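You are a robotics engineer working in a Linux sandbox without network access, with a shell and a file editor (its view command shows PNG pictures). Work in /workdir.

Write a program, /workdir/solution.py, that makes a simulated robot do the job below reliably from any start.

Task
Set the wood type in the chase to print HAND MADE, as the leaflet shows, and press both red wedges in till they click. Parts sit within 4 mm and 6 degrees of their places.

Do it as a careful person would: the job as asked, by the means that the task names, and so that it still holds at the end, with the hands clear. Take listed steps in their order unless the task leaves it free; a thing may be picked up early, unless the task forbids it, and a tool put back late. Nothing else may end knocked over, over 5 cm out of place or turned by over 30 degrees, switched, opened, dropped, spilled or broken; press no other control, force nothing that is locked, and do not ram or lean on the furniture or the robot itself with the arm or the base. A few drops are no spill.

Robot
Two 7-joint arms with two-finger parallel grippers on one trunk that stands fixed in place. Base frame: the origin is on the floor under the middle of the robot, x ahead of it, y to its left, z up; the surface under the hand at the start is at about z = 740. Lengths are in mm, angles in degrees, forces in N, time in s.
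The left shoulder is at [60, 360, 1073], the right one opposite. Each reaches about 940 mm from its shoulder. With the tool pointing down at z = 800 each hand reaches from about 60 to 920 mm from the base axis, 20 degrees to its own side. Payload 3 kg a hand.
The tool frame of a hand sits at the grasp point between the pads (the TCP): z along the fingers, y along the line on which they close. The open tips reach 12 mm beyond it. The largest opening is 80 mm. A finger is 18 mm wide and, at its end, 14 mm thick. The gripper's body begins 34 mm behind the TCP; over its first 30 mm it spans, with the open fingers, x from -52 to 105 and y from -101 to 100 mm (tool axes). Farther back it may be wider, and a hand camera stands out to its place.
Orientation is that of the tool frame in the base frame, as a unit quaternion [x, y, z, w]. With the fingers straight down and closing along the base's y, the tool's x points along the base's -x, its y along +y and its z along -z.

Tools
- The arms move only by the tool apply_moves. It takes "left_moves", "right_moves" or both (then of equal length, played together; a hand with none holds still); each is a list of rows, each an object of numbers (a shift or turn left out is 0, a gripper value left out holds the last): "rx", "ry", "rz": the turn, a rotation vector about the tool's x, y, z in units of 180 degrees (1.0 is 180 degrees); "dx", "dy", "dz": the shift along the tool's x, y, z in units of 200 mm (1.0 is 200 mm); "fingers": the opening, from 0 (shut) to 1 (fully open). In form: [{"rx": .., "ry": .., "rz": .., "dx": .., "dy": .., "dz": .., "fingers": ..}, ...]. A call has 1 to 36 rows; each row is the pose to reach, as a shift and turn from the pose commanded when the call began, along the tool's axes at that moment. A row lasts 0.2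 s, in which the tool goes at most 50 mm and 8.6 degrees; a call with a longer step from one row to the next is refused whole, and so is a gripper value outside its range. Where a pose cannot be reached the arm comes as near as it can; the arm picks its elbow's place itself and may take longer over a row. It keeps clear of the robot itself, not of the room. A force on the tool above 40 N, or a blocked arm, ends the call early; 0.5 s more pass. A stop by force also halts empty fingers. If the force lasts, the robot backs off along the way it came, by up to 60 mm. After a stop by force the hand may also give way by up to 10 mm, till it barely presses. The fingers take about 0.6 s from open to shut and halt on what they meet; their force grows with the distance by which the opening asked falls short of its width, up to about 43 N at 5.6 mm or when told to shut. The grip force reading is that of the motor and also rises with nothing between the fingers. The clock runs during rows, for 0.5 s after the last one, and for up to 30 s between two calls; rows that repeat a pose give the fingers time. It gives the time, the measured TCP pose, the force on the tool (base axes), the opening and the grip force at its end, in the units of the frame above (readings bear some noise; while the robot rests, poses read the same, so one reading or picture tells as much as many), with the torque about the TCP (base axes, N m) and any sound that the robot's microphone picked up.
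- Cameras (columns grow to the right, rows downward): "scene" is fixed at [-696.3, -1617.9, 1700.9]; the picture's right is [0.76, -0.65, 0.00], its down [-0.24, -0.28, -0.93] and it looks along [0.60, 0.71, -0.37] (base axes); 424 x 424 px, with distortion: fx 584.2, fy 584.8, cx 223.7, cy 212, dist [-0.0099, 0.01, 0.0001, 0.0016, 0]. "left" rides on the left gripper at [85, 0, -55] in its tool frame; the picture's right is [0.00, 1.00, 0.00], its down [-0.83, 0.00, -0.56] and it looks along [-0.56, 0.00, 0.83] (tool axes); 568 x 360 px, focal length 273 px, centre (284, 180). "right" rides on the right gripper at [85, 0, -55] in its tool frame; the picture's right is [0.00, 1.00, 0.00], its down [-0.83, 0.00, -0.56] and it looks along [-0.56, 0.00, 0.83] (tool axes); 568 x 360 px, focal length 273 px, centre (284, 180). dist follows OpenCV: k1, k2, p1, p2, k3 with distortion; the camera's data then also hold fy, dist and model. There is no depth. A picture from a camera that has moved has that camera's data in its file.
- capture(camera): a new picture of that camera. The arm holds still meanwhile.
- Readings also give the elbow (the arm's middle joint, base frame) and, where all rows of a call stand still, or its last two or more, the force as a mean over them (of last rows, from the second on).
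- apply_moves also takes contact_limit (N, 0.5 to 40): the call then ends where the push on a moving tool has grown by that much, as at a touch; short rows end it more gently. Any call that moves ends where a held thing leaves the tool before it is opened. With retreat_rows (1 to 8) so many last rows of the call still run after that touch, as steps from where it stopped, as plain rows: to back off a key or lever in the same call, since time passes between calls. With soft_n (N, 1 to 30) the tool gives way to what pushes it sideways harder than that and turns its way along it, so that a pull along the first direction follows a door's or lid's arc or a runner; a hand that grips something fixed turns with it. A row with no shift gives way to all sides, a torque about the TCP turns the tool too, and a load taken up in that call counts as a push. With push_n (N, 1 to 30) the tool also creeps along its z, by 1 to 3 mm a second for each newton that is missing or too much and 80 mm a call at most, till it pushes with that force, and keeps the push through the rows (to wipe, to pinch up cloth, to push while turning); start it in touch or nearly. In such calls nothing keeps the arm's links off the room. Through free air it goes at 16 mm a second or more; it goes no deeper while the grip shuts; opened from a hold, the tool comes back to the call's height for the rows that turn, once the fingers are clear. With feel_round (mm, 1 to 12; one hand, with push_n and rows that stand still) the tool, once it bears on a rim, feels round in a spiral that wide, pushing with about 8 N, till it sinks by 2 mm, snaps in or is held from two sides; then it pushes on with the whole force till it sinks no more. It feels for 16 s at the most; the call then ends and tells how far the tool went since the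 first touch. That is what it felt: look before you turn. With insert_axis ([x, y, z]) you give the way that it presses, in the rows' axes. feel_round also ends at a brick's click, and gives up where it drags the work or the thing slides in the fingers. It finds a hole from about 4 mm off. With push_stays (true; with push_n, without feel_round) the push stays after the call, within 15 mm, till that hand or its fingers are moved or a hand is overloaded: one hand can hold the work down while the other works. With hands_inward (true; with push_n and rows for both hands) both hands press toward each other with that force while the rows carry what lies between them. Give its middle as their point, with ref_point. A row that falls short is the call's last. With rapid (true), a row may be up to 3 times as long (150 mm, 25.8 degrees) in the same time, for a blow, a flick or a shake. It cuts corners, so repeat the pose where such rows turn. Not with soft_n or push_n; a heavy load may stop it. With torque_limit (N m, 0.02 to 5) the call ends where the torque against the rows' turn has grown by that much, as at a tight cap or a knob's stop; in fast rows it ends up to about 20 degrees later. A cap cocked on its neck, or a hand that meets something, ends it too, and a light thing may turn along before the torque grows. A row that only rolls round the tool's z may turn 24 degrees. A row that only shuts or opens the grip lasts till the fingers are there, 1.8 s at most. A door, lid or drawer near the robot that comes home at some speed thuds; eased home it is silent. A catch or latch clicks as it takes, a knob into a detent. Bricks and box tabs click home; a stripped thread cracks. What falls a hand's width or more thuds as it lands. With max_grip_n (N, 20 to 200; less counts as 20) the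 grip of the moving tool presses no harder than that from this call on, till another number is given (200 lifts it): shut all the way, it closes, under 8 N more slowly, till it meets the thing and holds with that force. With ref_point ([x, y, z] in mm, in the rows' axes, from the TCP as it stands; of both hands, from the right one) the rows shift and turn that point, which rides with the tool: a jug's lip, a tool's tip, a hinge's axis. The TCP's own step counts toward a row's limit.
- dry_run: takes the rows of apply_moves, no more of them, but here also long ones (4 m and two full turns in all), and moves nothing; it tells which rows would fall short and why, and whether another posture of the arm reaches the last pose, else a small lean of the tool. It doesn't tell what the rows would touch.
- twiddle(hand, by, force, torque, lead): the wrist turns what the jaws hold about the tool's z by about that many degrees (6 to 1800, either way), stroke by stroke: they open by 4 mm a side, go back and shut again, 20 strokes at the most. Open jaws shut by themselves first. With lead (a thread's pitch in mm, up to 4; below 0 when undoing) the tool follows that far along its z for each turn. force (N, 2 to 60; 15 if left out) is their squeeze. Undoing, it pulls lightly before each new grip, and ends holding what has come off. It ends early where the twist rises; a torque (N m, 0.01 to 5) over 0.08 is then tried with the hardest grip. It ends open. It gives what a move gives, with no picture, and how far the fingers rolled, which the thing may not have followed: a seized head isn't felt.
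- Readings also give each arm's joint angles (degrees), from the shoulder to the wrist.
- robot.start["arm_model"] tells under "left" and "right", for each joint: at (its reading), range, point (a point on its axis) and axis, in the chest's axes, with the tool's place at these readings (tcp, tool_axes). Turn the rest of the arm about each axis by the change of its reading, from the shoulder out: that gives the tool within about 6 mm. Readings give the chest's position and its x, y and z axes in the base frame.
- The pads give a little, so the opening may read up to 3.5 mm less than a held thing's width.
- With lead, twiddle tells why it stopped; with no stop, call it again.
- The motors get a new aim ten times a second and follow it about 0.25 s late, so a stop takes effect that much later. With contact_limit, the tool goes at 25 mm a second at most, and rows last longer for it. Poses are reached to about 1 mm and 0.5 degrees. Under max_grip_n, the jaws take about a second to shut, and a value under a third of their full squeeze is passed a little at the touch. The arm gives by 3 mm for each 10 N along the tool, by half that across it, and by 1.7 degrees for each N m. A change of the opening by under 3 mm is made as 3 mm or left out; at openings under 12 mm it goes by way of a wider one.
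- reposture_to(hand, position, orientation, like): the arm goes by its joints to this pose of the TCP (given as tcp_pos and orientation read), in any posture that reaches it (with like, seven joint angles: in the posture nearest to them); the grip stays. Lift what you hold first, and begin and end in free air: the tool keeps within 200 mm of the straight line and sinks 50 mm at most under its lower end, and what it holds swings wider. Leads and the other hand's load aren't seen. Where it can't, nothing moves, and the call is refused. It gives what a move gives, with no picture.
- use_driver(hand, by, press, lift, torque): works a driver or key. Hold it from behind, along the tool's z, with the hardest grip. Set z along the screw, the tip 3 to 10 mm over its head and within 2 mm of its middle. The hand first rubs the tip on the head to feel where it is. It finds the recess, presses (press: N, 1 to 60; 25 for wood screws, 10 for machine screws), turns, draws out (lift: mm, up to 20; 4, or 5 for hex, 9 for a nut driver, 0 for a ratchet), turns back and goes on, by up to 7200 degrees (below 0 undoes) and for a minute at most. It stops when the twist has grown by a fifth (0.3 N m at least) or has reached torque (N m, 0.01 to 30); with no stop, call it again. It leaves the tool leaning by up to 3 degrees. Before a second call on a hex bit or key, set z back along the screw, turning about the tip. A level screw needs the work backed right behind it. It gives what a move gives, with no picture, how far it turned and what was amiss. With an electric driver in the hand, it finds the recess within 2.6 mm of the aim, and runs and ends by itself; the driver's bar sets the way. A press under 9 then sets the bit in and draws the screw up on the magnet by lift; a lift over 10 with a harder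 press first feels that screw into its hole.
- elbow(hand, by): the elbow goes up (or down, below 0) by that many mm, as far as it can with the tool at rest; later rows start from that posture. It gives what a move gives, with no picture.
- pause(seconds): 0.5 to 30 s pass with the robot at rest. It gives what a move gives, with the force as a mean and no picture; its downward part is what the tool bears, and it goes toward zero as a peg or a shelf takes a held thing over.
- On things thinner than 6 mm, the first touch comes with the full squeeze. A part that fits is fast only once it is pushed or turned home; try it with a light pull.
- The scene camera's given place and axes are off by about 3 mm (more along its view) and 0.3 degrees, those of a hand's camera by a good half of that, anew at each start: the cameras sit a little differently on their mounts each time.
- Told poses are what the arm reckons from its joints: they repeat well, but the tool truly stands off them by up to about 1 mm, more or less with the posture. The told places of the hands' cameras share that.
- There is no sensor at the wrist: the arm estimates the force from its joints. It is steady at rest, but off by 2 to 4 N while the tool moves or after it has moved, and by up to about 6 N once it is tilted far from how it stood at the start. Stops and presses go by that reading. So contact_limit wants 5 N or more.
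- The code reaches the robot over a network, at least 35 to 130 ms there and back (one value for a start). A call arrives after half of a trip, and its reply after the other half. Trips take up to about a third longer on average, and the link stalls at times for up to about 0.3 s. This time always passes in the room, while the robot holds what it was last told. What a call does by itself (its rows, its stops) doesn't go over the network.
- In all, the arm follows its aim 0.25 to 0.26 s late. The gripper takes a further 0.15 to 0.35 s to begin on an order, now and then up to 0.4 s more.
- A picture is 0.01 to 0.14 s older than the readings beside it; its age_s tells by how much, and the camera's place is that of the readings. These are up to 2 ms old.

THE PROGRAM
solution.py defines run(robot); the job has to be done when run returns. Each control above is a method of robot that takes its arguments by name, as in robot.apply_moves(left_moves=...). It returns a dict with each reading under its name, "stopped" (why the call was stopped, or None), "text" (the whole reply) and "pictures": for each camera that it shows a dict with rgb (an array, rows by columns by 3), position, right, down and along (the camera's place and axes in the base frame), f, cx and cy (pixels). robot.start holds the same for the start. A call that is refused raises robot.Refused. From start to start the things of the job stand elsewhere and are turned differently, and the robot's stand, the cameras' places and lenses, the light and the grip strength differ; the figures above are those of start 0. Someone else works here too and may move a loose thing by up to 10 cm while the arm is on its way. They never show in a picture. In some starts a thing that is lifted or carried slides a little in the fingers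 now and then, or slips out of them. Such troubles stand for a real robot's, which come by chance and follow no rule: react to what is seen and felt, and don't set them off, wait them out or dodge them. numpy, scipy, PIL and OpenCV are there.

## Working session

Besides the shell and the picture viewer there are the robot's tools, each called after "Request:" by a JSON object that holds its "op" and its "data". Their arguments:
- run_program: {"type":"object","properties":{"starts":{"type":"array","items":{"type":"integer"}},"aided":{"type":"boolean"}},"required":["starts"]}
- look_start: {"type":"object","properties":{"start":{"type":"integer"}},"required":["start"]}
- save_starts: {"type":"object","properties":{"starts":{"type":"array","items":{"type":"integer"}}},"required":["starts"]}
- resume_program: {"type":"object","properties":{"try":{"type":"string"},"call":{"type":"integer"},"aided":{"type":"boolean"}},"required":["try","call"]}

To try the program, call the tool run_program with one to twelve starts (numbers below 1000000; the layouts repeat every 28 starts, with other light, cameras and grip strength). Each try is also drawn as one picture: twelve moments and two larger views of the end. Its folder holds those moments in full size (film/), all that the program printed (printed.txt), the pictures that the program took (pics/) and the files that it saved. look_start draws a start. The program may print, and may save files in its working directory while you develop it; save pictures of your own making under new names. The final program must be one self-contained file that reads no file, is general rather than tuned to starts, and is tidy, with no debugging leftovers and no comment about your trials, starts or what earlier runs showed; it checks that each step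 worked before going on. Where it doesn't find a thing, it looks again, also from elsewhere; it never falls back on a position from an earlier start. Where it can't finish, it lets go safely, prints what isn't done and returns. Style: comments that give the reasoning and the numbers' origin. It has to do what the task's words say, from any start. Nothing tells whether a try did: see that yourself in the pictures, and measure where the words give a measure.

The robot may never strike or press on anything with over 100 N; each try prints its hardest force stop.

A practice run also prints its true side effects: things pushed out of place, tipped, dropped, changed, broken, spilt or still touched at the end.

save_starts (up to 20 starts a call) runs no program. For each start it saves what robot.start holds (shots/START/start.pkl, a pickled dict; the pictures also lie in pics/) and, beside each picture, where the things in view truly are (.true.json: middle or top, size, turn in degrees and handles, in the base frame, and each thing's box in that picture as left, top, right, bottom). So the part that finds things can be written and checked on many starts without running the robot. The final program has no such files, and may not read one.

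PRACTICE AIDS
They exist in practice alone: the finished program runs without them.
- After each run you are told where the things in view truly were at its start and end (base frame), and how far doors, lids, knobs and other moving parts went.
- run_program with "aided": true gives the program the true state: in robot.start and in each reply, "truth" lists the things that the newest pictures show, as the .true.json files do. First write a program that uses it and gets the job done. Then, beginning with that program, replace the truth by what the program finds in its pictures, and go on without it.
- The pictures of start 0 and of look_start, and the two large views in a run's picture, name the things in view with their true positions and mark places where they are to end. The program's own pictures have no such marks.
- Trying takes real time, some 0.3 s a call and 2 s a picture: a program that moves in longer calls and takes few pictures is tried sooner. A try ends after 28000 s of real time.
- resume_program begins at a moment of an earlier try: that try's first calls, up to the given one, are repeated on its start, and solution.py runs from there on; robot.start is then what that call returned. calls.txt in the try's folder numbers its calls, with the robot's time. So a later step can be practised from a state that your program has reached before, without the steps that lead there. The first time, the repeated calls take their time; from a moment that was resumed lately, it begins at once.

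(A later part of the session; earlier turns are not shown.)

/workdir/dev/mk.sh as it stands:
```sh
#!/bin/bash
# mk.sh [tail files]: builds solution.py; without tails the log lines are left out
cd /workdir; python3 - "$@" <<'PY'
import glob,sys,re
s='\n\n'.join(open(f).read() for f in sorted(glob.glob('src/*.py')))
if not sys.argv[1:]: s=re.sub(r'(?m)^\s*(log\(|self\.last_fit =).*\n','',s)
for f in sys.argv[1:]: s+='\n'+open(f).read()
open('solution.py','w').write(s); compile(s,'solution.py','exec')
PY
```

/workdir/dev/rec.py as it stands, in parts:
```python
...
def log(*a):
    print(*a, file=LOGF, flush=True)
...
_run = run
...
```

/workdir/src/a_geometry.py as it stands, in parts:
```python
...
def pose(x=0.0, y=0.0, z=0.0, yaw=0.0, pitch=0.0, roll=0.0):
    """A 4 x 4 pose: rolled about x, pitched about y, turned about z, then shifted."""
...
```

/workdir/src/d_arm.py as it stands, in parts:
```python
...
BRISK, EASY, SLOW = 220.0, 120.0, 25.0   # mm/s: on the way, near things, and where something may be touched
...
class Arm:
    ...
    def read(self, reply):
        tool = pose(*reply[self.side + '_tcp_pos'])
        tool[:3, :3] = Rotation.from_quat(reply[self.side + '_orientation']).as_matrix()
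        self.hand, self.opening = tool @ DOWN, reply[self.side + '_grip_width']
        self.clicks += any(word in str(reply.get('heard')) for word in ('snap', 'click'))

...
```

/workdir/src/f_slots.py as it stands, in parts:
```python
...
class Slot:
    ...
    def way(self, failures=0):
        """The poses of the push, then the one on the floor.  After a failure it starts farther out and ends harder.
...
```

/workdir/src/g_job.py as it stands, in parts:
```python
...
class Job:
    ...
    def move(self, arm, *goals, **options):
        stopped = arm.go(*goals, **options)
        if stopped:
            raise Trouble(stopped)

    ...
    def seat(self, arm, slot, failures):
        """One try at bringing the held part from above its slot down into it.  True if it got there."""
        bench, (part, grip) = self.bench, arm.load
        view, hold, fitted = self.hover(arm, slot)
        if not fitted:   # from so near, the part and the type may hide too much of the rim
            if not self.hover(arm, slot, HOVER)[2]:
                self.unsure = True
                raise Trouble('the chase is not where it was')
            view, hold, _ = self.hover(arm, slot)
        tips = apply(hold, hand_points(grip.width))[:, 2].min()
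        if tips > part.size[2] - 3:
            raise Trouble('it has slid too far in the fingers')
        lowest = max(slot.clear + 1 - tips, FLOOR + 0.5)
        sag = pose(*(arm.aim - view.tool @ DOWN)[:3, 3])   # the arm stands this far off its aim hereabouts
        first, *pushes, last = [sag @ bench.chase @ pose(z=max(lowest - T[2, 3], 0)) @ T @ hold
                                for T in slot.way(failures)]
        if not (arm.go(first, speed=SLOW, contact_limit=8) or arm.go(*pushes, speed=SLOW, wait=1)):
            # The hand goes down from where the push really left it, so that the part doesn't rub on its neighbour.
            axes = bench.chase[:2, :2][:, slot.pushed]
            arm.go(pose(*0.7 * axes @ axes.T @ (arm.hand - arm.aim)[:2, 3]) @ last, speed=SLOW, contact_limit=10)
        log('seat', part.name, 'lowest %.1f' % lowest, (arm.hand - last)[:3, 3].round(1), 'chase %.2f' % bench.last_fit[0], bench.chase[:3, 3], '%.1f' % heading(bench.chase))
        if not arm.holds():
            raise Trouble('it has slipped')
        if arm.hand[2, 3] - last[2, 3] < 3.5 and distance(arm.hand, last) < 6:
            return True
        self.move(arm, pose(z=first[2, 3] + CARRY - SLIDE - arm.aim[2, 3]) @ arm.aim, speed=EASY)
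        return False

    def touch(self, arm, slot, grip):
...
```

Request:
{"op": "run_program", "data": {"starts": [486915,705999,665576,270155]}}

```text
start 486915: the program ran to its end; ended at 882 s after 621 calls; force stops 0; side effects: none; picture: runs/029_start486915/film.png
truly, at the start (base frame, mm): iron chase middle [687.0, -27.0, 747.0], turned 89.0 degrees; letter h block middle [660.0, 172.0, 752.0], turned -60.0 degrees; letter a block middle [709.0, -204.0, 752.0], turned 115.0 degrees; letter n block middle [540.0, -6.0, 752.0], turned 47.0 degrees; letter d block middle [495.0, -183.0, 752.0], turned 9.0 degrees; leaf block middle [658.0, 229.0, 752.0], turned 89.0 degrees; leaf block middle [567.0, 162.0, 752.0], turned -154.0 degrees; letter m block middle [848.0, 68.0, 752.0], turned 37.0 degrees; letter a block middle [452.0, 276.0, 752.0], turned -38.0 degrees; letter d block middle [830.0, -268.0, 752.0], turned -149.0 degrees; letter e block middle [789.0, 125.0, 752.0], turned -169.0 degrees; spacing bar middle [887.0, 416.0, 749.0], turned -18.0 degrees; spacing bar middle [700.0, 355.0, 749.0], turned -112.0 degrees; side stick middle [837.0, -84.0, 749.0], turned 54.0 degrees; locking wedge middle [745.0, -292.0, 750.0], turned 161.0 degrees; locking wedge middle [553.0, -112.0, 750.0], turned 4.0 degrees
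truly, at the end (base frame, mm): iron chase middle [684.0, -26.0, 747.0], turned 89.0 degrees; letter h block middle [639.0, 22.0, 757.0], turned -91.0 degrees; letter a block middle [638.0, -6.0, 757.0], turned 89.0 degrees; letter n block middle [638.0, -34.0, 757.0], turned -91.0 degrees; letter d block middle [638.0, -63.0, 757.0], turned 89.0 degrees; leaf block middle [695.0, 20.0, 757.0], turned 89.0 degrees; leaf block middle [637.0, -91.0, 757.0], turned 89.0 degrees; letter m block middle [694.0, -8.0, 757.0], turned 89.0 degrees; letter a block middle [694.0, -36.0, 757.0], turned 89.0 degrees; letter d block middle [694.0, -64.0, 757.0], turned 89.0 degrees; letter e block middle [693.0, -92.0, 757.0], turned 89.0 degrees; spacing bar middle [722.0, -38.0, 760.0], turned -91.0 degrees; spacing bar middle [666.0, -35.0, 754.0], turned 89.0 degrees; side stick middle [685.0, 45.0, 754.0], turned -1.0 degrees; locking wedge middle [741.0, 4.0, 756.0], turned 89.0 degrees; locking wedge middle [740.0, -76.0, 756.0], turned -90.0 degrees
Trouble with the wedge: it does not go down into its place
Trouble with the wedge: it does not go down into its place
Trouble with the wedge: it does not go down into its place
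Trouble with the wedge: it does not go down into its place
Trouble with the wedge: it does not go down into its place
Both wedges have clicked. All is in place.

start 705999: the program ran to its end; ended at 854 s after 611 calls; force stops 0; side effects: none; picture: runs/029_start705999/film.png
truly, at the start (base frame, mm): iron chase middle [720.0, 12.0, 747.0], turned 46.0 degrees; letter a block middle [521.0, -8.0, 752.0], turned -113.0 degrees; letter n block middle [470.0, -79.0, 752.0], turned 66.0 degrees; letter d block middle [588.0, -151.0, 752.0], turned -94.0 degrees; leaf block middle [595.0, 189.0, 752.0], turned -91.0 degrees; leaf block middle [861.0, -325.0, 752.0], turned -45.0 degrees; letter m block middle [606.0, -413.0, 752.0], turned 173.0 degrees; letter a block middle [777.0, 221.0, 752.0], turned -10.0 degrees; letter d block middle [684.0, -173.0, 752.0], turned -18.0 degrees; letter e block middle [458.0, 110.0, 752.0], turned 9.0 degrees; spacing bar middle [609.0, 302.0, 749.0], turned -61.0 degrees; spacing bar middle [839.0, 346.0, 749.0], turned -54.0 degrees; side stick middle [803.0, -237.0, 749.0], turned 176.0 degrees; locking wedge middle [535.0, -60.0, 750.0], turned -179.0 degrees; locking wedge middle [744.0, -286.0, 750.0], turned -49.0 degrees; letter t block middle [675.0, 165.0, 752.0], turned -88.0 degrees
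truly, at the end (base frame, mm): iron chase middle [721.0, 13.0, 747.0], turned 46.0 degrees; letter h block middle [721.0, 79.0, 757.0], turned 46.0 degrees; letter a block middle [701.0, 58.0, 757.0], turned 46.0 degrees; letter n block middle [682.0, 38.0, 757.0], turned -134.0 degrees; letter d block middle [703.0, -21.0, 757.0], turned 46.0 degrees; leaf block middle [643.0, -2.0, 757.0], turned 46.0 degrees; leaf block middle [761.0, 40.0, 757.0], turned 46.0 degrees; letter m block middle [742.0, 20.0, 757.0], turned 46.0 degrees; letter a block middle [722.0, -1.0, 757.0], turned 46.0 degrees; letter d block middle [663.0, 18.0, 757.0], turned 46.0 degrees; letter e block middle [684.0, -41.0, 757.0], turned 46.0 degrees; spacing bar middle [702.0, 19.0, 754.0], turned -134.0 degrees; spacing bar middle [742.0, -21.0, 754.0], turned 46.0 degrees; side stick middle [770.0, 64.0, 754.0], turned 136.0 degrees; locking wedge middle [728.0, -62.0, 756.0], turned 47.0 degrees; locking wedge middle [783.0, -4.0, 756.0], turned 46.0 degrees
Trouble with the stick: the fingers closed to 0.0 mm
Trouble with the wedge: it does not go down into its place
Trouble with the wedge: it does not go down into its place
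Trouble with the wedge: it does not go down into its place
Both wedges have clicked. All is in place.

start 665576: the program ran to its end; ended at 960 s after 665 calls; force stops 0; side effects: none; picture: runs/029_start665576/film.png
truly, at the start (base frame, mm): iron chase middle [738.0, 86.0, 747.0], turned 174.0 degrees; letter h block middle [906.0, 289.0, 752.0], turned -150.0 degrees; letter a block middle [451.0, 9.0, 752.0], turned -174.0 degrees; letter n block middle [597.0, 137.0, 752.0], turned 147.0 degrees; letter d block middle [605.0, -73.0, 752.0], turned -151.0 degrees; leaf block middle [562.0, 230.0, 752.0], turned 42.0 degrees; leaf block middle [728.0, -124.0, 752.0], turned 172.0 degrees; letter m block middle [571.0, 70.0, 752.0], turned -176.0 degrees; letter a block middle [662.0, 384.0, 752.0], turned 98.0 degrees; letter d block middle [807.0, -73.0, 752.0], turned 102.0 degrees; letter e block middle [632.0, 467.0, 752.0], turned 25.0 degrees; spacing bar middle [436.0, 174.0, 749.0], turned 149.0 degrees; spacing bar middle [794.0, 377.0, 749.0], turned -101.0 degrees; side stick middle [521.0, -354.0, 749.0], turned -58.0 degrees; locking wedge middle [733.0, -284.0, 750.0], turned -150.0 degrees; locking wedge middle [737.0, -43.0, 750.0], turned 83.0 degrees
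truly, at the end (base frame, mm): iron chase middle [737.0, 85.0, 747.0], turned 174.0 degrees; letter h block middle [685.0, 44.0, 757.0], turned -6.0 degrees; letter a block middle [713.0, 41.0, 757.0], turned 174.0 degrees; letter n block middle [741.0, 38.0, 757.0], turned -6.0 degrees; letter d block middle [769.0, 35.0, 757.0], turned 174.0 degrees; leaf block middle [691.0, 100.0, 757.0], turned 174.0 degrees; leaf block middle [797.0, 32.0, 757.0], turned 174.0 degrees; letter m block middle [719.0, 97.0, 757.0], turned 174.0 degrees; letter a block middle [747.0, 94.0, 757.0], turned 174.0 degrees; letter d block middle [775.0, 91.0, 757.0], turned 174.0 degrees; letter e block middle [803.0, 88.0, 757.0], turned 174.0 degrees; spacing bar middle [751.0, 122.0, 754.0], turned -6.0 degrees; spacing bar middle [744.0, 66.0, 754.0], turned -6.0 degrees; side stick middle [667.0, 92.0, 754.0], turned 84.0 degrees; locking wedge middle [713.0, 144.0, 756.0], turned 174.0 degrees; locking wedge middle [792.0, 136.0, 756.0], turned -6.0 degrees
Trouble with the wedge: it does not go down into its place
Trouble with the wedge: it does not go down into its place
Trouble with the wedge: it does not go down into its place
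Trouble with the wedge: it does not go down into its place
Trouble with the wedge: it does not go down into its place
Both wedges have clicked. All is in place.

start 270155: the program ran to its end; ended at 765 s after 586 calls; force stops 0; side effects: none; picture: runs/029_start270155/film.png
truly, at the start (base frame, mm): iron chase middle [440.0, 62.0, 747.0], turned 88.0 degrees; letter h block middle [742.0, 125.0, 752.0], turned 28.0 degrees; letter a block middle [830.0, -283.0, 752.0], turned -79.0 degrees; letter n block middle [703.0, 10.0, 752.0], turned -148.0 degrees; letter d block middle [676.0, -171.0, 752.0], turned -173.0 degrees; leaf block middle [633.0, 399.0, 752.0], turned 107.0 degrees; leaf block middle [787.0, -51.0, 752.0], turned 139.0 degrees; letter m block middle [631.0, -347.0, 752.0], turned 25.0 degrees; letter a block middle [568.0, 353.0, 752.0], turned 178.0 degrees; letter d block middle [482.0, -147.0, 752.0], turned 20.0 degrees; letter e block middle [522.0, 205.0, 752.0], turned 41.0 degrees; spacing bar middle [718.0, 235.0, 749.0], turned 116.0 degrees; spacing bar middle [445.0, 439.0, 749.0], turned -33.0 degrees; side stick middle [617.0, 51.0, 749.0], turned -98.0 degrees; locking wedge middle [731.0, -102.0, 750.0], turned -14.0 degrees; locking wedge middle [481.0, -211.0, 750.0], turned 154.0 degrees
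truly, at the end (base frame, mm): iron chase middle [439.0, 63.0, 747.0], turned 88.0 degrees; letter h block middle [394.0, 113.0, 757.0], turned -92.0 degrees; letter a block middle [449.0, 55.0, 757.0], turned 88.0 degrees; letter n block middle [393.0, 56.0, 757.0], turned 88.0 degrees; letter d block middle [448.0, 26.0, 757.0], turned 88.0 degrees; leaf block middle [450.0, 111.0, 757.0], turned 88.0 degrees; leaf block middle [391.0, 0.0, 757.0], turned 88.0 degrees; letter m block middle [450.0, 83.0, 757.0], turned 88.0 degrees; letter a block middle [394.0, 85.0, 757.0], turned 88.0 degrees; letter d block middle [392.0, 28.0, 757.0], turned 88.0 degrees; letter e block middle [447.0, -2.0, 757.0], turned 88.0 degrees; spacing bar middle [421.0, 55.0, 754.0], turned 88.0 degrees; spacing bar middle [477.0, 54.0, 754.0], turned -92.0 degrees; side stick middle [441.0, 134.0, 754.0], turned 178.0 degrees; locking wedge middle [496.0, 93.0, 756.0], turned -92.0 degrees; locking wedge middle [494.0, 13.0, 756.0], turned 88.0 degrees
Trouble with the wedge: it does not go down into its place
Trouble with the wedge: it does not go down into its place
Trouble with the wedge: it does not go down into its place
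Trouble with the wedge: it does not go down into its place
Trouble with the wedge: it does not go down into its place
Both wedges have clicked. All is in place.
```

```bash
cd /workdir; d=runs/029_start486915; awk '/^== bar/{n++} n==2' $d/log.txt | head -36 | sed 's/ j \[.*\]//' | cut -c1-150; grep -E "^seat wedge|^== wedge" $d/log.txt | cut -c1-90 | tail -8; tail -32 $d/log.txt | grep -E "shows bar"; grep -B8 -A3 "TROUBLE stick" runs/029_start705999/log.txt | sed 's/ j \[.*\]//' | cut -c1-130; grep -E "^seek" runs/029_start705999/log.txt; grep -h "^bar height" runs/*/log.txt | awk '{printf "%.1f ",$3}'; grep -h "^hover" runs/029_*/log.txt | awk '$3>0{print $4}' | sort | uniq -c
```

```text
== bar left [887.96 416.88] cost 38 None
   #315 t473 l n7 [489.1, 65.8, 856.0] F [-0.9, 0.6, 1.2] w 45.3  
   #316 t474 l swing [578.8, 400.4, 850.4] 
   #317 t477 l n8 [869.6, 422.4, 843.9] F [-0.5, 0.2, 0.6] w 80.0  
   #318 pic
   #319 t479 l n2 [869.8, 422.4, 844.1] F [-0.5, 0.0, 0.7] w 30.1  
   #320 t480 l n4 [869.6, 421.5, 780.1] F [-1.0, 0.5, -0.2] w 30.1  
   #321 t481 l n3 [869.1, 421.7, 766.2] F [-1.6, -0.5, 1.6] w 30.1  
   #322 t483 l n3 [868.9, 421.8, 765.9] F [-1.7, -0.6, 1.3] w 15.2  
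   #323 t484 l n2 [869.0, 421.9, 802.0] F [0.4, -0.6, -1.0] w 15.2  
   #324 t489 l n21 [750.7, -21.7, 802.4] F [-1.0, 0.6, 1.1] w 15.2  
   #325 pic
hold bar [ 0.35 -0.06  0.34  0.02  0.1   0.13] 0.96 [750.82 -41.43 777.06]
hover bar 0.0 True support 0.98 [0.21 0.16] [687.37 -26.44 740.03]
   #326 t491 l n4 [750.7, -21.7, 857.4] F [-2.4, -0.1, 0.6] w 15.2  
   #327 pic
hold bar [ 0.54 -0.06  0.49  0.03  0.02  0.09] 0.99 [751.08 -40.74 832.12]
hover bar 55.0 True support 0.97 [0.51 0.21] [687.24 -26.88 740.74]
   #328 t493 l n4 [752.0, -21.8, 802.5] F [-0.4, 0.2, 1.3] w 15.2  
   #329 pic
hold bar [ 0.49 -0.04  0.44  0.02  0.01  0.12] 0.93 [751.86 -40.88 776.87]
hover bar 0.0 True support 0.95 [0.22 0.16] [687.29 -26.23 739.92]
   #330 t494 l n4 [751.5, -22.7, 783.1] F [0.3, 0.6, 1.7] w 15.2  
   #331 t496 l n8 [725.1, -15.7, 783.7] F [-0.9, -4.7, 0.7] w 15.2  
   #332 t497 l n1 [725.8, -16.0, 783.5] F [-0.3, -2.7, 0.6] w 15.2  
seat bar lowest 16.9 [-0.5 -2.5  0.3] chase 0.95 [687.24 -26.88 740.74] 89.4
   #333 t499 l n3 [725.8, -15.3, 783.0] F [-0.4, 0.4, 0.6] w 21.1  
   #334 t500 l n4 [726.3, -15.1, 875.9] F [-0.5, 0.1, 0.0] w 21.1  
   #335 t502 l n5 [732.0, -78.8, 812.5] F [-0.8, 1.1, 1.9] w 0.0  
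   #336 t503 l n3 [732.1, -78.1, 793.0] F [-0.5, 0.9, 1.8] w 0.0  
   #337 t505 l n4 [732.5, -78.5, 778.3] F [-2.5, 1.3, 4.3] w 0.0  
bar height 0.29186251468456703
   #338 t506 l n3 [732.3, -78.5, 835.0] F [0.1, 0.2, -0.4] w 0.0  
   #339 t508 l n3 [732.2, -78.7, 836.0] F [0.2, 0.2, 0.0] w 40.0  
   #340 pic
shows bar 100 1.00
seat wedge lowest 5.5 [0.5 0.5 8. ] chase 0.69 [684.89 -26.94 740.86] 89.2
seat wedge lowest 5.5 [-0.1 -0.7  8.8] chase 0.77 [685.12 -26.9  740.39] 89.2
== wedge right [ 744.55 -291.37] cost 16 None
seat wedge lowest 5.5 [-1.2  0.   8.7] chase 0.72 [684.93 -27.06 740.39] 89.3
seat wedge lowest 5.5 [-0.  -0.   9.4] chase 0.69 [684.81 -26.91 740.14] 89.2
seat wedge lowest 5.5 [-0.1 -0.4  8.1] chase 0.67 [685.14 -26.78 740.23] 89.2
== wedge right [ 744.31 -291.55] cost 16 None
seat wedge lowest 5.5 [0.3 0.6 1.4] chase 0.69 [684.96 -26.5  740.15] 89.2
shows bar 140 0.99
shows bar 140 0.97
   #39 t76 l swing [415.4, -19.8, 855.6] 
   #40 t78 l n8 [620.0, -238.5, 855.6] F [1.7, -1.1, -1.8] w 80.0  
   #41 pic
   #42 t80 l n2 [620.6, -239.1, 855.7] F [1.6, -1.2, 0.1] w 31.6  
   #43 t82 l n5 [620.7, -238.0, 781.2] F [-1.5, -1.5, -1.0] w 31.6  
   #44 t83 l n4 [620.5, -238.0, 764.9] F [0.7, -0.5, 0.5] w 31.6  
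   #45 t85 l n3 [620.5, -238.0, 764.8] F [0.9, -0.6, 0.3] w 0.0  
   #46 t87 l n4 [620.5, -238.0, 764.9] F [0.7, -0.4, 0.3] w 32.0  
TROUBLE stick the fingers closed to 0.0 mm
   #47 t88 l n3 [620.2, -238.0, 819.5] F [-0.1, -0.9, 0.4] w 32.0  
   #48 t90 l n7 [415.4, -19.2, 850.5] F [1.4, -2.0, 0.6] w 32.0  
   #49 t93 l swing [340.2, 439.7, 1099.9] 
seek [('stick', [721.0, -236.0])]
0.2 0.2 0.1 -0.3 -0.1 0.3 0.8 -0.3 0.1 -0.1 0.1 -0.1 0.7 0.1 -0.8 -0.0 -0.1 0.6 -0.3 -0.4 0.3 -0.1 -0.6     115 True
```

```bash
cd /workdir; python3 - <<'E'
import cv2,numpy as np,glob,os
d='runs/029_start486915/pics/'
fs=sorted(glob.glob(d+'*.png'))
n=[i for i,f in enumerate(fs)]
L=[l for l in open('runs/029_start486915/log.txt') if l.strip().endswith('pic') or l.startswith('hover wedge') or l.startswith('seat wedge') or l.startswith('== wedge') or l.startswith('shows wedge')]
pics=[l for l in L if l.strip().endswith('pic')]
fs=fs[3:]; assert len(fs)==len(pics),(len(fs),len(pics))
k=0; sel=[]
for i,l in enumerate(L):
    if l.strip().endswith('pic'):
        nx=L[i+1] if i+1<len(L) else ''
        if nx.startswith('hover wedge 55') or nx.startswith('shows wedge'): sel.append(fs[k])
        k+=1
print(len(sel))
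sel=sel[::2][:11]+[sel[-1]] if len(sel)>12 else sel
ims=[cv2.imread(f)[0:240,84:484] for f in sel]
ims=[np.ascontiguousarray(np.uint8(np.clip(i*(100/i.mean()),0,255))) for i in ims]
for i,f in zip(ims,sel): cv2.putText(i,os.path.basename(f),(5,18),0,0.6,(0,255,255),2)
while len(ims)%3: ims.append(ims[0]*0)
cv2.imwrite('dev/m1.png',np.vstack([np.hstack(ims[i:i+3]) for i in range(0,len(ims),3)]))
E
```

```text
20
```

View /workdir/dev/m1.png

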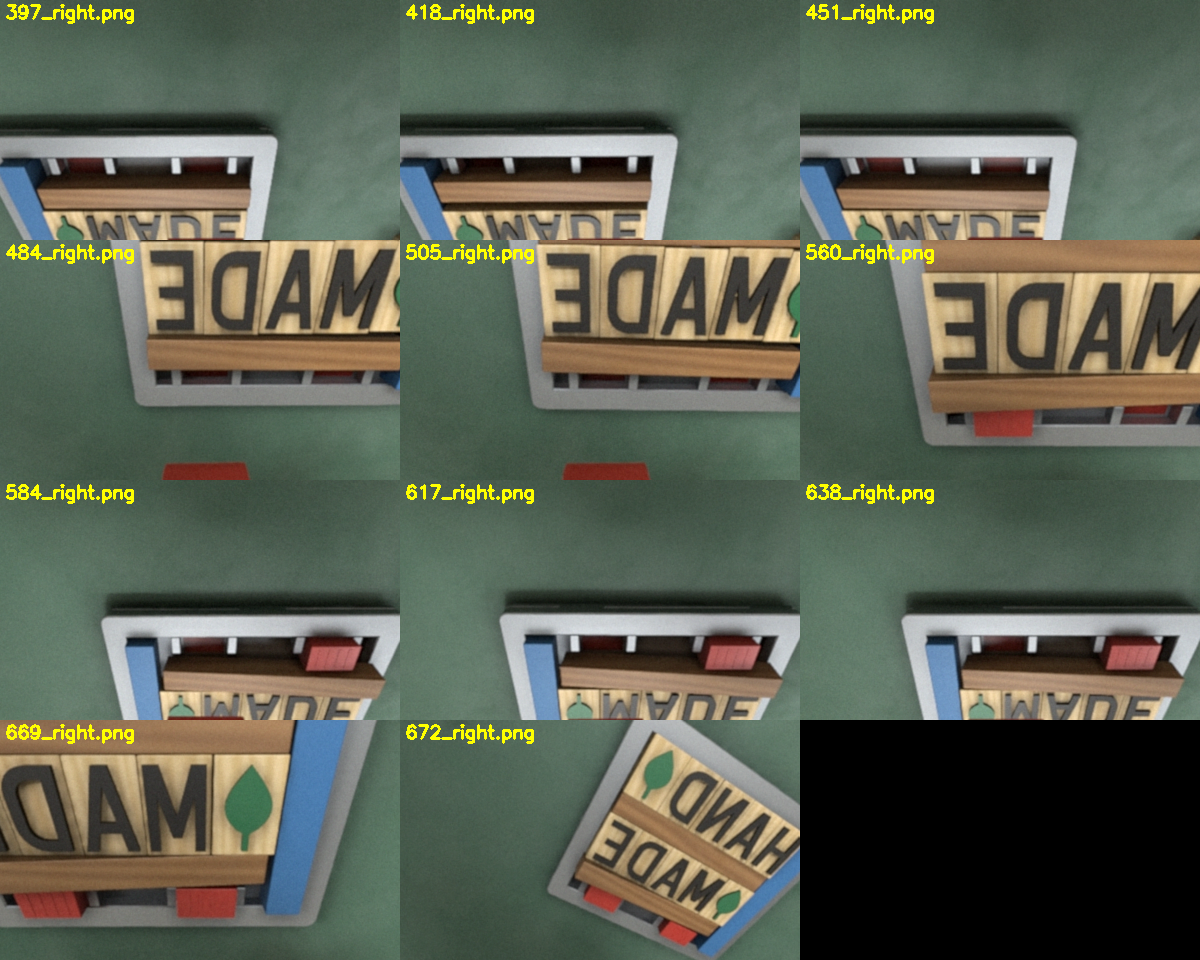

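```bash
cd /workdir; d=runs/029_start486915; python3 - <<'E'
import glob,os
d='runs/029_start486915/'
fs=sorted(glob.glob(d+'pics/*.png'))[3:]
k=0; on=False
import re
for l in open(d+'log.txt'):
    l=re.sub(r' j \[.*?\]','',l.rstrip())
    if l.strip().endswith('pic'):
        n=int(os.path.basename(fs[k])[:3]); k+=1; l+=' %d'%n; on=505<=n<=560
    if on and not l.startswith(('hold','hover')) and ' n4 [7' not in l[:0]: print(l[:125])
E
```

```text
   #458 pic 505
   #459 t652 r n4 [752.4, -76.7, 799.9] F [-1.5, 0.0, -1.4] w 29.1
   #460 pic 507
   #461 t654 r n5 [764.4, -73.9, 781.7] F [0.7, -0.6, 0.4] w 29.1
   #462 t655 r n6 [744.1, -73.7, 783.6] F [4.6, -0.2, -1.8] w 29.1
   #463 t657 r n3 [744.1, -73.7, 779.6] F [2.6, -1.4, 0.3] w 29.1 stopped in row 3 (right hand): the force on the tool change
seat wedge lowest 5.5 [-0.4 -0.   8. ] chase 0.81 [685.73 -26.74 740.5 ] 89.4
   #464 t658 r n1 [741.7, -73.1, 801.9] F [-0.7, 0.0, -0.6] w 29.1
TROUBLE wedge it does not go down into its place
   #465 t659 r n1 [741.8, -73.3, 810.3] F [-2.2, -0.6, -1.1] w 29.1
   #466 t662 r n13 [547.8, -107.9, 812.6] F [-0.4, 0.1, 0.0] w 29.1
   #467 t664 r n10 [547.9, -108.1, 766.1] F [0.3, -1.2, 1.3] w 29.1
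   #468 t666 r n3 [547.9, -108.2, 766.4] F [-0.3, -0.5, -0.2] w 35.3
   #469 t668 r n3 [548.2, -108.1, 835.8] F [0.4, 0.9, -1.1] w 35.3
   #470 t669 r n1 [521.6, -121.5, 853.6] F [0.1, -1.5, -0.7] w 35.3
   #471 t672 r swing [340.6, -439.9, 1099.9]
   #472 t674 l n4 [420.2, 459.4, 999.6] F [-0.9, -0.2, 2.1] w 80.0
   #473 pic 521
   #474 t676 l n8 [419.7, 194.4, 1000.4] F [-1.2, 1.2, 1.6] w 80.0
   #475 pic 523
   #476 t678 l n7 [679.2, 194.3, 999.6] F [-0.6, 0.9, 1.4] w 80.0
   #477 pic 525
   #478 t681 l n8 [680.1, 459.3, 999.5] F [-0.3, 0.3, 1.4] w 80.0
   #479 pic 527
   #480 t683 l n3 [572.9, 442.7, 999.4] F [-0.8, 0.3, 0.9] w 80.0
   #481 t685 l swing [340.2, 439.6, 1100.1]
   #482 t687 r n4 [420.5, -459.7, 999.9] F [-1.6, -1.1, 1.0] w 79.4
   #483 pic 531
   #484 t689 r n8 [420.6, -194.8, 1000.4] F [-0.2, -0.6, -1.7] w 79.4
   #485 pic 533
   #486 t691 r n7 [680.5, -195.2, 1000.4] F [-1.2, 0.3, 0.6] w 79.4
   #487 pic 535
   #488 t694 r n8 [680.5, -459.3, 1000.6] F [-0.8, -0.9, 0.7] w 79.4
   #489 pic 537
chase score 1.7778791407867496
== wedge right [ 547.32 -111.95] cost 16 None
   #490 t710 r n3 [573.3, -442.5, 999.8] F [-0.4, -1.0, -0.5] w 79.4
   #491 t713 r swing [521.6, -120.3, 850.1]
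   #492 t714 r n2 [547.8, -108.3, 819.1] F [-2.1, -0.9, -0.5] w 79.4
   #493 pic 542
   #494 t716 r n2 [547.8, -107.6, 819.7] F [-0.8, -0.3, -0.7] w 43.4
   #495 t717 r n3 [547.4, -107.3, 781.5] F [0.4, -0.6, 0.5] w 43.4
   #496 t718 r n4 [547.8, -107.3, 765.0] F [0.6, -0.5, 0.8] w 43.4
   #497 t720 r n3 [547.7, -107.2, 765.2] F [0.7, -0.5, 1.1] w 29.1
   #498 t721 r n2 [547.8, -107.4, 800.8] F [-0.7, -1.0, -2.0] w 29.1
   #499 t724 r n13 [752.8, -77.1, 801.5] F [-0.1, -0.5, -0.8] w 29.1
   #500 pic 549
   #501 t726 r n4 [753.8, -77.2, 855.9] F [-0.4, -0.5, -1.0] w 29.1
   #502 pic 551
   #503 t728 r n4 [755.2, -77.0, 801.5] F [-1.2, -0.4, -0.2] w 29.1
   #504 pic 553
   #505 t729 r n4 [754.1, -76.3, 782.2] F [-0.8, -0.4, -0.6] w 29.1
   #506 t731 r n4 [744.4, -76.3, 782.7] F [2.4, -0.4, -0.5] w 29.1
   #507 t732 r n3 [745.0, -76.4, 771.4] F [1.3, -1.2, 0.4] w 29.1
seat wedge lowest 5.5 [ 1.9 -0.2  1. ] chase 0.83 [685.29 -27.05 740.36] 89.2
   #508 t734 r n6 [745.7, -76.5, 770.0] F [-10.5, -5.7, 23.4] w 29.1  {'heard': 'snap'}
   #509 t736 r n3 [745.7, -76.5, 770.0] F [-1.9, 0.2, -0.1] w 35.3
   #510 t738 r n3 [744.4, -76.1, 827.2] F [-0.1, -0.1, -1.8] w 35.3
   #511 pic 560
shows wedge 28 1.00
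== wedge right [ 744.53 -292.61] cost 16 None
   #512 t740 r n6 [539.6, -160.8, 849.0] F [-0.3, -0.2, -1.0] w 35.3
   #513 t743 r swing [578.2, -311.4, 850.8]
   #514 t744 r n5 [743.7, -296.2, 819.1] F [-0.6, -0.4, -1.7] w 79.7
```

```bash
cd /workdir; python3 - <<'E'
def sub(p,a,b):
    s=open(p).read(); assert s.count(a)==1,(p,a); open(p,'w').write(s.replace(a,b))
sub('src/g_job.py','''            axes = bench.chase[:2, :2][:, slot.pushed]
''','')
sub('src/g_job.py','''                                for T in slot.way(failures)]
''','''                                for T in slot.way(failures)]
        axes = bench.chase[:2, :2][:, slot.pushed]
''')
sub('src/g_job.py','''            return True
        self.move(arm, pose(z=first''','''            return True
        # The part is eased off its neighbour by the chase's play first, or it might drag that up with it.
        self.move(arm, pose(*-2 * axes.sum(1), 1) @ arm.hand, speed=SLOW, wait=1)
        self.move(arm, pose(z=first''')
E
cat > dev/inj2.py <<'E'

# test: the wedges are aimed off, so that they hang often; the second bar is fitted in each picture
def trial(robot):
    _steps = leaflet_steps
    def steps():
        S = _steps()
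        for s, b in zip(S[-2:], (1.6, 1.6)):
            s.shifts[:, 0] += b
        return S
    globals()['leaflet_steps'] = steps
    _run(robot)
E
dev/mk.sh dev/rec.py dev/inj2.py; sed -n '/def hover(/,/return False/p' src/g_job.py
```

```text
    def hover(self, arm, slot, height=0.0):
        """Bring the held part over its slot and look.  Returns the picture, the hold and whether the chase fitted."""
        bench, (part, grip) = self.bench, arm.load
        self.travel(arm, pose(z=height) @ bench.chase @ slot.above @ grip.T, speed=EASY)
        view, hold = self.measure_hold(arm)
        return view, hold, bench.follow_chase(view, [part.box(view.tool @ DOWN @ inverse(hold))])

    def seat(self, arm, slot, failures):
        """One try at bringing the held part from above its slot down into it.  True if it got there."""
        bench, (part, grip) = self.bench, arm.load
        view, hold, fitted = self.hover(arm, slot)
        if not fitted:   # from so near, the part and the type may hide too much of the rim
            if not self.hover(arm, slot, HOVER)[2]:
                self.unsure = True
                raise Trouble('the chase is not where it was')
            view, hold, _ = self.hover(arm, slot)
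        tips = apply(hold, hand_points(grip.width))[:, 2].min()
        if tips > part.size[2] - 3:
            raise Trouble('it has slid too far in the fingers')
        lowest = max(slot.clear + 1 - tips, FLOOR + 0.5)
        sag = pose(*(arm.aim - view.tool @ DOWN)[:3, 3])   # the arm stands this far off its aim hereabouts
        first, *pushes, last = [sag @ bench.chase @ pose(z=max(lowest - T[2, 3], 0)) @ T @ hold
                                for T in slot.way(failures)]
        axes = bench.chase[:2, :2][:, slot.pushed]
        if not (arm.go(first, speed=SLOW, contact_limit=8) or arm.go(*pushes, speed=SLOW, wait=1)):
            # The hand goes down from where the push really left it, so that the part doesn't rub on its neighbour.
            arm.go(pose(*0.7 * axes @ axes.T @ (arm.hand - arm.aim)[:2, 3]) @ last, speed=SLOW, contact_limit=10)
        log('seat', part.name, 'lowest %.1f' % lowest, (arm.hand - last)[:3, 3].round(1), 'chase %.2f' % bench.last_fit[0], bench.chase[:3, 3], '%.1f' % heading(bench.chase))
        if not arm.holds():
            raise Trouble('it has slipped')
        if arm.hand[2, 3] - last[2, 3] < 3.5 and distance(arm.hand, last) < 6:
            return True
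        # The part is eased off its neighbour by the chase's play first, or it might drag that up with it.
        self.move(arm, pose(*-2 * axes.sum(1), 1) @ arm.hand, speed=SLOW, wait=1)
        self.move(arm, pose(z=first[2, 3] + CARRY - SLIDE - arm.aim[2, 3]) @ arm.aim, speed=EASY)
        return False
```

Request:
{"op": "run_program", "data": {"starts": [486915,122312,551082,611763,42364]}}

```text
start 486915: the program ran to its end; ended at 1124 s after 743 calls; force stops 0; side effects: none; picture: runs/030_start486915/film.png
truly, at the start (base frame, mm): iron chase middle [687.0, -27.0, 747.0], turned 89.0 degrees; letter h block middle [660.0, 172.0, 752.0], turned -60.0 degrees; letter a block middle [709.0, -204.0, 752.0], turned 115.0 degrees; letter n block middle [540.0, -6.0, 752.0], turned 47.0 degrees; letter d block middle [495.0, -183.0, 752.0], turned 9.0 degrees; leaf block middle [658.0, 229.0, 752.0], turned 89.0 degrees; leaf block middle [567.0, 162.0, 752.0], turned -154.0 degrees; letter m block middle [848.0, 68.0, 752.0], turned 37.0 degrees; letter a block middle [452.0, 276.0, 752.0], turned -38.0 degrees; letter d block middle [830.0, -268.0, 752.0], turned -149.0 degrees; letter e block middle [789.0, 125.0, 752.0], turned -169.0 degrees; spacing bar middle [887.0, 416.0, 749.0], turned -18.0 degrees; spacing bar middle [700.0, 355.0, 749.0], turned -112.0 degrees; side stick middle [837.0, -84.0, 749.0], turned 54.0 degrees; locking wedge middle [745.0, -292.0, 750.0], turned 161.0 degrees; locking wedge middle [553.0, -112.0, 750.0], turned 4.0 degrees
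truly, at the end (base frame, mm): iron chase middle [683.0, -26.0, 747.0], turned 90.0 degrees; letter h block middle [637.0, 22.0, 757.0], turned -90.0 degrees; letter a block middle [637.0, -6.0, 757.0], turned 90.0 degrees; letter n block middle [637.0, -34.0, 757.0], turned 90.0 degrees; letter d block middle [637.0, -63.0, 757.0], turned 90.0 degrees; leaf block middle [693.0, 22.0, 757.0], turned 90.0 degrees; leaf block middle [637.0, -91.0, 757.0], turned 90.0 degrees; letter m block middle [693.0, -7.0, 757.0], turned 90.0 degrees; letter a block middle [693.0, -35.0, 757.0], turned 90.0 degrees; letter d block middle [693.0, -63.0, 757.0], turned 90.0 degrees; letter e block middle [693.0, -91.0, 757.0], turned 90.0 degrees; spacing bar middle [721.0, -35.0, 754.0], turned -90.0 degrees; spacing bar middle [665.0, -35.0, 754.0], turned -90.0 degrees; side stick middle [683.0, 45.0, 754.0], turned 0.0 degrees; locking wedge middle [740.0, 5.0, 756.0], turned 90.0 degrees; locking wedge middle [739.0, -75.0, 756.0], turned -90.0 degrees
Trouble with the wedge: it does not go down into its place
Trouble with the wedge: it does not go down into its place
Trouble with the wedge: it does not go down into its place
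Trouble with the wedge: it does not go down into its place
Trouble with the wedge: it does not go down into its place
Trouble with the wedge: it does not go down into its place
Trouble with the wedge: it does not go down into its place
Trouble with the wedge: it does not go down into its place
Trouble with the wedge: it does not go down into its place
Trouble with the wedge: it does not go down into its place
Both wedges have clicked. All is in place.

start 122312: the program ran to its end; ended at 603 s after 276 calls; force stops 0; side effects: none; picture: runs/030_start122312/film.png
truly, at the start (base frame, mm): iron chase middle [633.0, -50.0, 747.0], turned -90.0 degrees; letter h block middle [802.0, 99.0, 752.0], turned 73.0 degrees; letter a block middle [769.0, -89.0, 752.0], turned 88.0 degrees; letter n block middle [605.0, 112.0, 752.0], turned -50.0 degrees; letter d block middle [834.0, -446.0, 752.0], turned -34.0 degrees; leaf block middle [835.0, 164.0, 752.0], turned -113.0 degrees; leaf block middle [891.0, -306.0, 752.0], turned -169.0 degrees; letter m block middle [616.0, -419.0, 752.0], turned -28.0 degrees; letter a block middle [515.0, 279.0, 752.0], turned -127.0 degrees; letter d block middle [839.0, 2.0, 752.0], turned 76.0 degrees; letter e block middle [766.0, 40.0, 752.0], turned -177.0 degrees; spacing bar middle [672.0, 228.0, 749.0], turned 21.0 degrees; spacing bar middle [763.0, 381.0, 749.0], turned -46.0 degrees; side stick middle [556.0, -249.0, 749.0], turned 142.0 degrees; locking wedge middle [655.0, -209.0, 750.0], turned 157.0 degrees; locking wedge middle [806.0, -198.0, 750.0], turned 109.0 degrees
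truly, at the end (base frame, mm): iron chase middle [633.0, -50.0, 747.0], turned -90.0 degrees; letter h block middle [852.0, 44.0, 752.0], turned 83.0 degrees; letter a block middle [769.0, -89.0, 752.0], turned 88.0 degrees; letter n block middle [605.0, 112.0, 752.0], turned -50.0 degrees; letter d block middle [834.0, -446.0, 752.0], turned -34.0 degrees; leaf block middle [835.0, 164.0, 752.0], turned -113.0 degrees; leaf block middle [891.0, -306.0, 752.0], turned -169.0 degrees; letter m block middle [616.0, -419.0, 752.0], turned -28.0 degrees; letter a block middle [515.0, 279.0, 752.0], turned -127.0 degrees; letter d block middle [839.0, 2.0, 752.0], turned 76.0 degrees; letter e block middle [766.0, 40.0, 752.0], turned -177.0 degrees; spacing bar middle [672.0, 228.0, 749.0], turned 21.0 degrees; spacing bar middle [763.0, 381.0, 749.0], turned -46.0 degrees; side stick middle [633.0, -119.0, 754.0], turned 179.0 degrees; locking wedge middle [655.0, -209.0, 750.0], turned 157.0 degrees; locking wedge middle [806.0, -198.0, 750.0], turned 109.0 degrees
Trouble with the H: it has been moved
Trouble with the H: no grip reaches it
Trouble with the H: no grip reaches it
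Trouble with the H: no grip reaches it
Trouble with the H: no grip reaches it
Trouble with the H: no grip reaches it
Trouble with the H: no grip reaches it
Trouble with the H: no grip reaches it
Trouble with the H: no grip reaches it
Trouble with the H: no grip reaches it
Trouble with the H: no grip reaches it
Trouble with the H: no grip reaches it
Trouble with the H: no grip reaches it
Not done: H, A, N, D, leaf, bar, leaf, M, A, D, E, bar, wedge, wedge (H: no grip reaches it).

start 551082: the program ran to its end; ended at 1138 s after 765 calls; force stops 0; side effects: none; picture: runs/030_start551082/film.png
truly, at the start (base frame, mm): iron chase middle [609.0, 19.0, 747.0], turned -117.0 degrees; letter h block middle [798.0, 227.0, 752.0], turned -130.0 degrees; letter a block middle [641.0, -198.0, 752.0], turned 99.0 degrees; letter n block middle [592.0, 242.0, 752.0], turned 76.0 degrees; letter d block middle [840.0, -79.0, 752.0], turned -154.0 degrees; leaf block middle [511.0, 280.0, 752.0], turned 163.0 degrees; leaf block middle [771.0, -202.0, 752.0], turned 68.0 degrees; letter m block middle [769.0, -95.0, 752.0], turned 138.0 degrees; letter a block middle [911.0, 353.0, 752.0], turned -97.0 degrees; letter d block middle [799.0, 78.0, 752.0], turned 161.0 degrees; letter e block middle [855.0, 92.0, 752.0], turned -172.0 degrees; spacing bar middle [700.0, 316.0, 749.0], turned -28.0 degrees; spacing bar middle [809.0, 341.0, 749.0], turned -76.0 degrees; side stick middle [903.0, -227.0, 749.0], turned 4.0 degrees; locking wedge middle [841.0, -177.0, 750.0], turned -145.0 degrees; locking wedge middle [766.0, -313.0, 750.0], turned 46.0 degrees
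truly, at the end (base frame, mm): iron chase middle [610.0, 18.0, 747.0], turned -117.0 degrees; letter h block middle [630.0, -44.0, 757.0], turned -117.0 degrees; letter a block middle [642.0, -19.0, 757.0], turned -117.0 degrees; letter n block middle [655.0, 6.0, 757.0], turned 63.0 degrees; letter d block middle [618.0, 57.0, 757.0], turned -117.0 degrees; leaf block middle [681.0, 56.0, 757.0], turned -117.0 degrees; leaf block middle [580.0, -18.0, 757.0], turned -117.0 degrees; letter m block middle [592.0, 7.0, 757.0], turned -117.0 degrees; letter a block middle [605.0, 32.0, 757.0], turned -117.0 degrees; letter d block middle [668.0, 31.0, 757.0], turned -117.0 degrees; letter e block middle [631.0, 82.0, 757.0], turned -117.0 degrees; spacing bar middle [630.0, 19.0, 754.0], turned -117.0 degrees; spacing bar middle [580.0, 44.0, 754.0], turned -117.0 degrees; side stick middle [577.0, -45.0, 754.0], turned -27.0 degrees; locking wedge middle [582.0, 88.0, 756.0], turned 63.0 degrees; locking wedge middle [545.0, 16.0, 756.0], turned -117.0 degrees
Trouble with the leaf: it has been moved
Trouble with the wedge: it does not go down into its place
Trouble with the wedge: it does not go down into its place
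Trouble with the wedge: it does not go down into its place
Trouble with the wedge: it does not go down into its place
Trouble with the wedge: it does not go down into its place
Trouble with the wedge: it does not go down into its place
Trouble with the wedge: it does not go down into its place
Trouble with the wedge: it does not go down into its place
Trouble with the wedge: it does not go down into its place
Trouble with the wedge: it does not go down into its place
Both wedges have clicked. All is in place.

start 611763: the program ran to its end; ended at 864 s after 568 calls; force stops 0; side effects: none; picture: runs/030_start611763/film.png
truly, at the start (base frame, mm): iron chase middle [651.0, 125.0, 747.0], turned -81.0 degrees; letter h block middle [857.0, 414.0, 752.0], turned -122.0 degrees; letter a block middle [584.0, -281.0, 752.0], turned -83.0 degrees; letter n block middle [670.0, 342.0, 752.0], turned 66.0 degrees; letter d block middle [651.0, -126.0, 752.0], turned 19.0 degrees; leaf block middle [502.0, 283.0, 752.0], turned -57.0 degrees; leaf block middle [491.0, 64.0, 752.0], turned -31.0 degrees; letter m block middle [535.0, -137.0, 752.0], turned 107.0 degrees; letter a block middle [729.0, 448.0, 752.0], turned -61.0 degrees; letter d block middle [782.0, -268.0, 752.0], turned -170.0 degrees; letter e block middle [819.0, 116.0, 752.0], turned 172.0 degrees; spacing bar middle [576.0, 430.0, 749.0], turned -29.0 degrees; spacing bar middle [786.0, 290.0, 749.0], turned -99.0 degrees; side stick middle [820.0, -149.0, 749.0], turned -72.0 degrees; locking wedge middle [738.0, -59.0, 750.0], turned -89.0 degrees; locking wedge middle [694.0, -41.0, 750.0], turned -21.0 degrees
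truly, at the end (base frame, mm): iron chase middle [651.0, 124.0, 747.0], turned -81.0 degrees; letter h block middle [704.0, 84.0, 757.0], turned 99.0 degrees; letter a block middle [640.0, 131.0, 757.0], turned -81.0 degrees; letter n block middle [695.0, 140.0, 757.0], turned 99.0 degrees; letter d block middle [691.0, 167.0, 757.0], turned -81.0 degrees; leaf block middle [649.0, 76.0, 757.0], turned -81.0 degrees; leaf block middle [687.0, 195.0, 757.0], turned -81.0 degrees; letter m block middle [644.0, 103.0, 757.0], turned -81.0 degrees; letter a block middle [700.0, 112.0, 757.0], turned -81.0 degrees; letter d block middle [636.0, 159.0, 757.0], turned -81.0 degrees; letter e block middle [631.0, 186.0, 757.0], turned -81.0 degrees; spacing bar middle [612.0, 127.0, 754.0], turned -81.0 degrees; spacing bar middle [668.0, 136.0, 754.0], turned -81.0 degrees; side stick middle [663.0, 54.0, 754.0], turned 9.0 degrees; locking wedge middle [588.0, 164.0, 756.0], turned 98.0 degrees; locking wedge middle [600.0, 85.0, 756.0], turned -81.0 degrees
Trouble with the wedge: it does not go down into its place
Trouble with the wedge: it does not go down into its place
Trouble with the wedge: it does not go down into its place
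Trouble with the wedge: it does not go down into its place
Trouble with the wedge: it does not go down into its place
Trouble with the wedge: it does not go down into its place
Both wedges have clicked. All is in place.

start 42364: the program ran to its end; ended at 1170 s after 773 calls; force stops 0; side effects: none; picture: runs/030_start42364/film.png
truly, at the start (base frame, mm): iron chase middle [589.0, -19.0, 747.0], turned -94.0 degrees; letter h block middle [372.0, 278.0, 752.0], turned 81.0 degrees; letter a block middle [421.0, -34.0, 752.0], turned -63.0 degrees; letter n block middle [658.0, 213.0, 752.0], turned 98.0 degrees; letter d block middle [771.0, -185.0, 752.0], turned 94.0 degrees; leaf block middle [713.0, 91.0, 752.0], turned 170.0 degrees; leaf block middle [432.0, -203.0, 752.0], turned -156.0 degrees; letter m block middle [713.0, -302.0, 752.0], turned 81.0 degrees; letter a block middle [544.0, 154.0, 752.0], turned 155.0 degrees; letter d block middle [771.0, 27.0, 752.0], turned 156.0 degrees; letter e block middle [735.0, 228.0, 752.0], turned -137.0 degrees; spacing bar middle [492.0, 423.0, 749.0], turned -17.0 degrees; spacing bar middle [624.0, 343.0, 749.0], turned 16.0 degrees; side stick middle [631.0, -209.0, 749.0], turned -171.0 degrees; locking wedge middle [780.0, -248.0, 750.0], turned -60.0 degrees; locking wedge middle [489.0, -235.0, 750.0], turned -162.0 degrees
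truly, at the end (base frame, mm): iron chase middle [589.0, -19.0, 747.0], turned -94.0 degrees; letter h block middle [632.0, -70.0, 757.0], turned 86.0 degrees; letter a block middle [633.0, -42.0, 757.0], turned -94.0 degrees; letter n block middle [635.0, -14.0, 757.0], turned 86.0 degrees; letter d block middle [581.0, 18.0, 757.0], turned -94.0 degrees; leaf block middle [639.0, 42.0, 757.0], turned -94.0 degrees; leaf block middle [576.0, -66.0, 757.0], turned -94.0 degrees; letter m block middle [577.0, -38.0, 757.0], turned -94.0 degrees; letter a block middle [579.0, -10.0, 757.0], turned -94.0 degrees; letter d block middle [637.0, 14.0, 757.0], turned -94.0 degrees; letter e block middle [583.0, 46.0, 757.0], turned -94.0 degrees; spacing bar middle [551.0, -7.0, 754.0], turned -94.0 degrees; spacing bar middle [607.0, -12.0, 754.0], turned -94.0 degrees; side stick middle [585.0, -90.0, 754.0], turned 176.0 degrees; locking wedge middle [780.0, -248.0, 750.0], turned -60.0 degrees; locking wedge middle [529.0, -185.0, 750.0], turned -134.0 degrees
Trouble with the wedge: it does not go down into its place
Trouble with the wedge: it does not go down into its place
Trouble with the wedge: it does not go down into its place
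Trouble with the wedge: it does not go down into its place
Trouble with the wedge: it does not go down into its place
Trouble with the wedge: it does not go down into its place
Trouble with the wedge: stopped in row 9 (left hand): the held thing left the tool; the commanded pose is now the measured one
Trouble with the wedge: it does not go down into its place
Trouble with the wedge: it does not go down into its place
Trouble with the wedge: it does not go down into its place
Trouble with the wedge: it does not go down into its place
Not done: wedge, wedge (wedge: it does not go down into its place).
```

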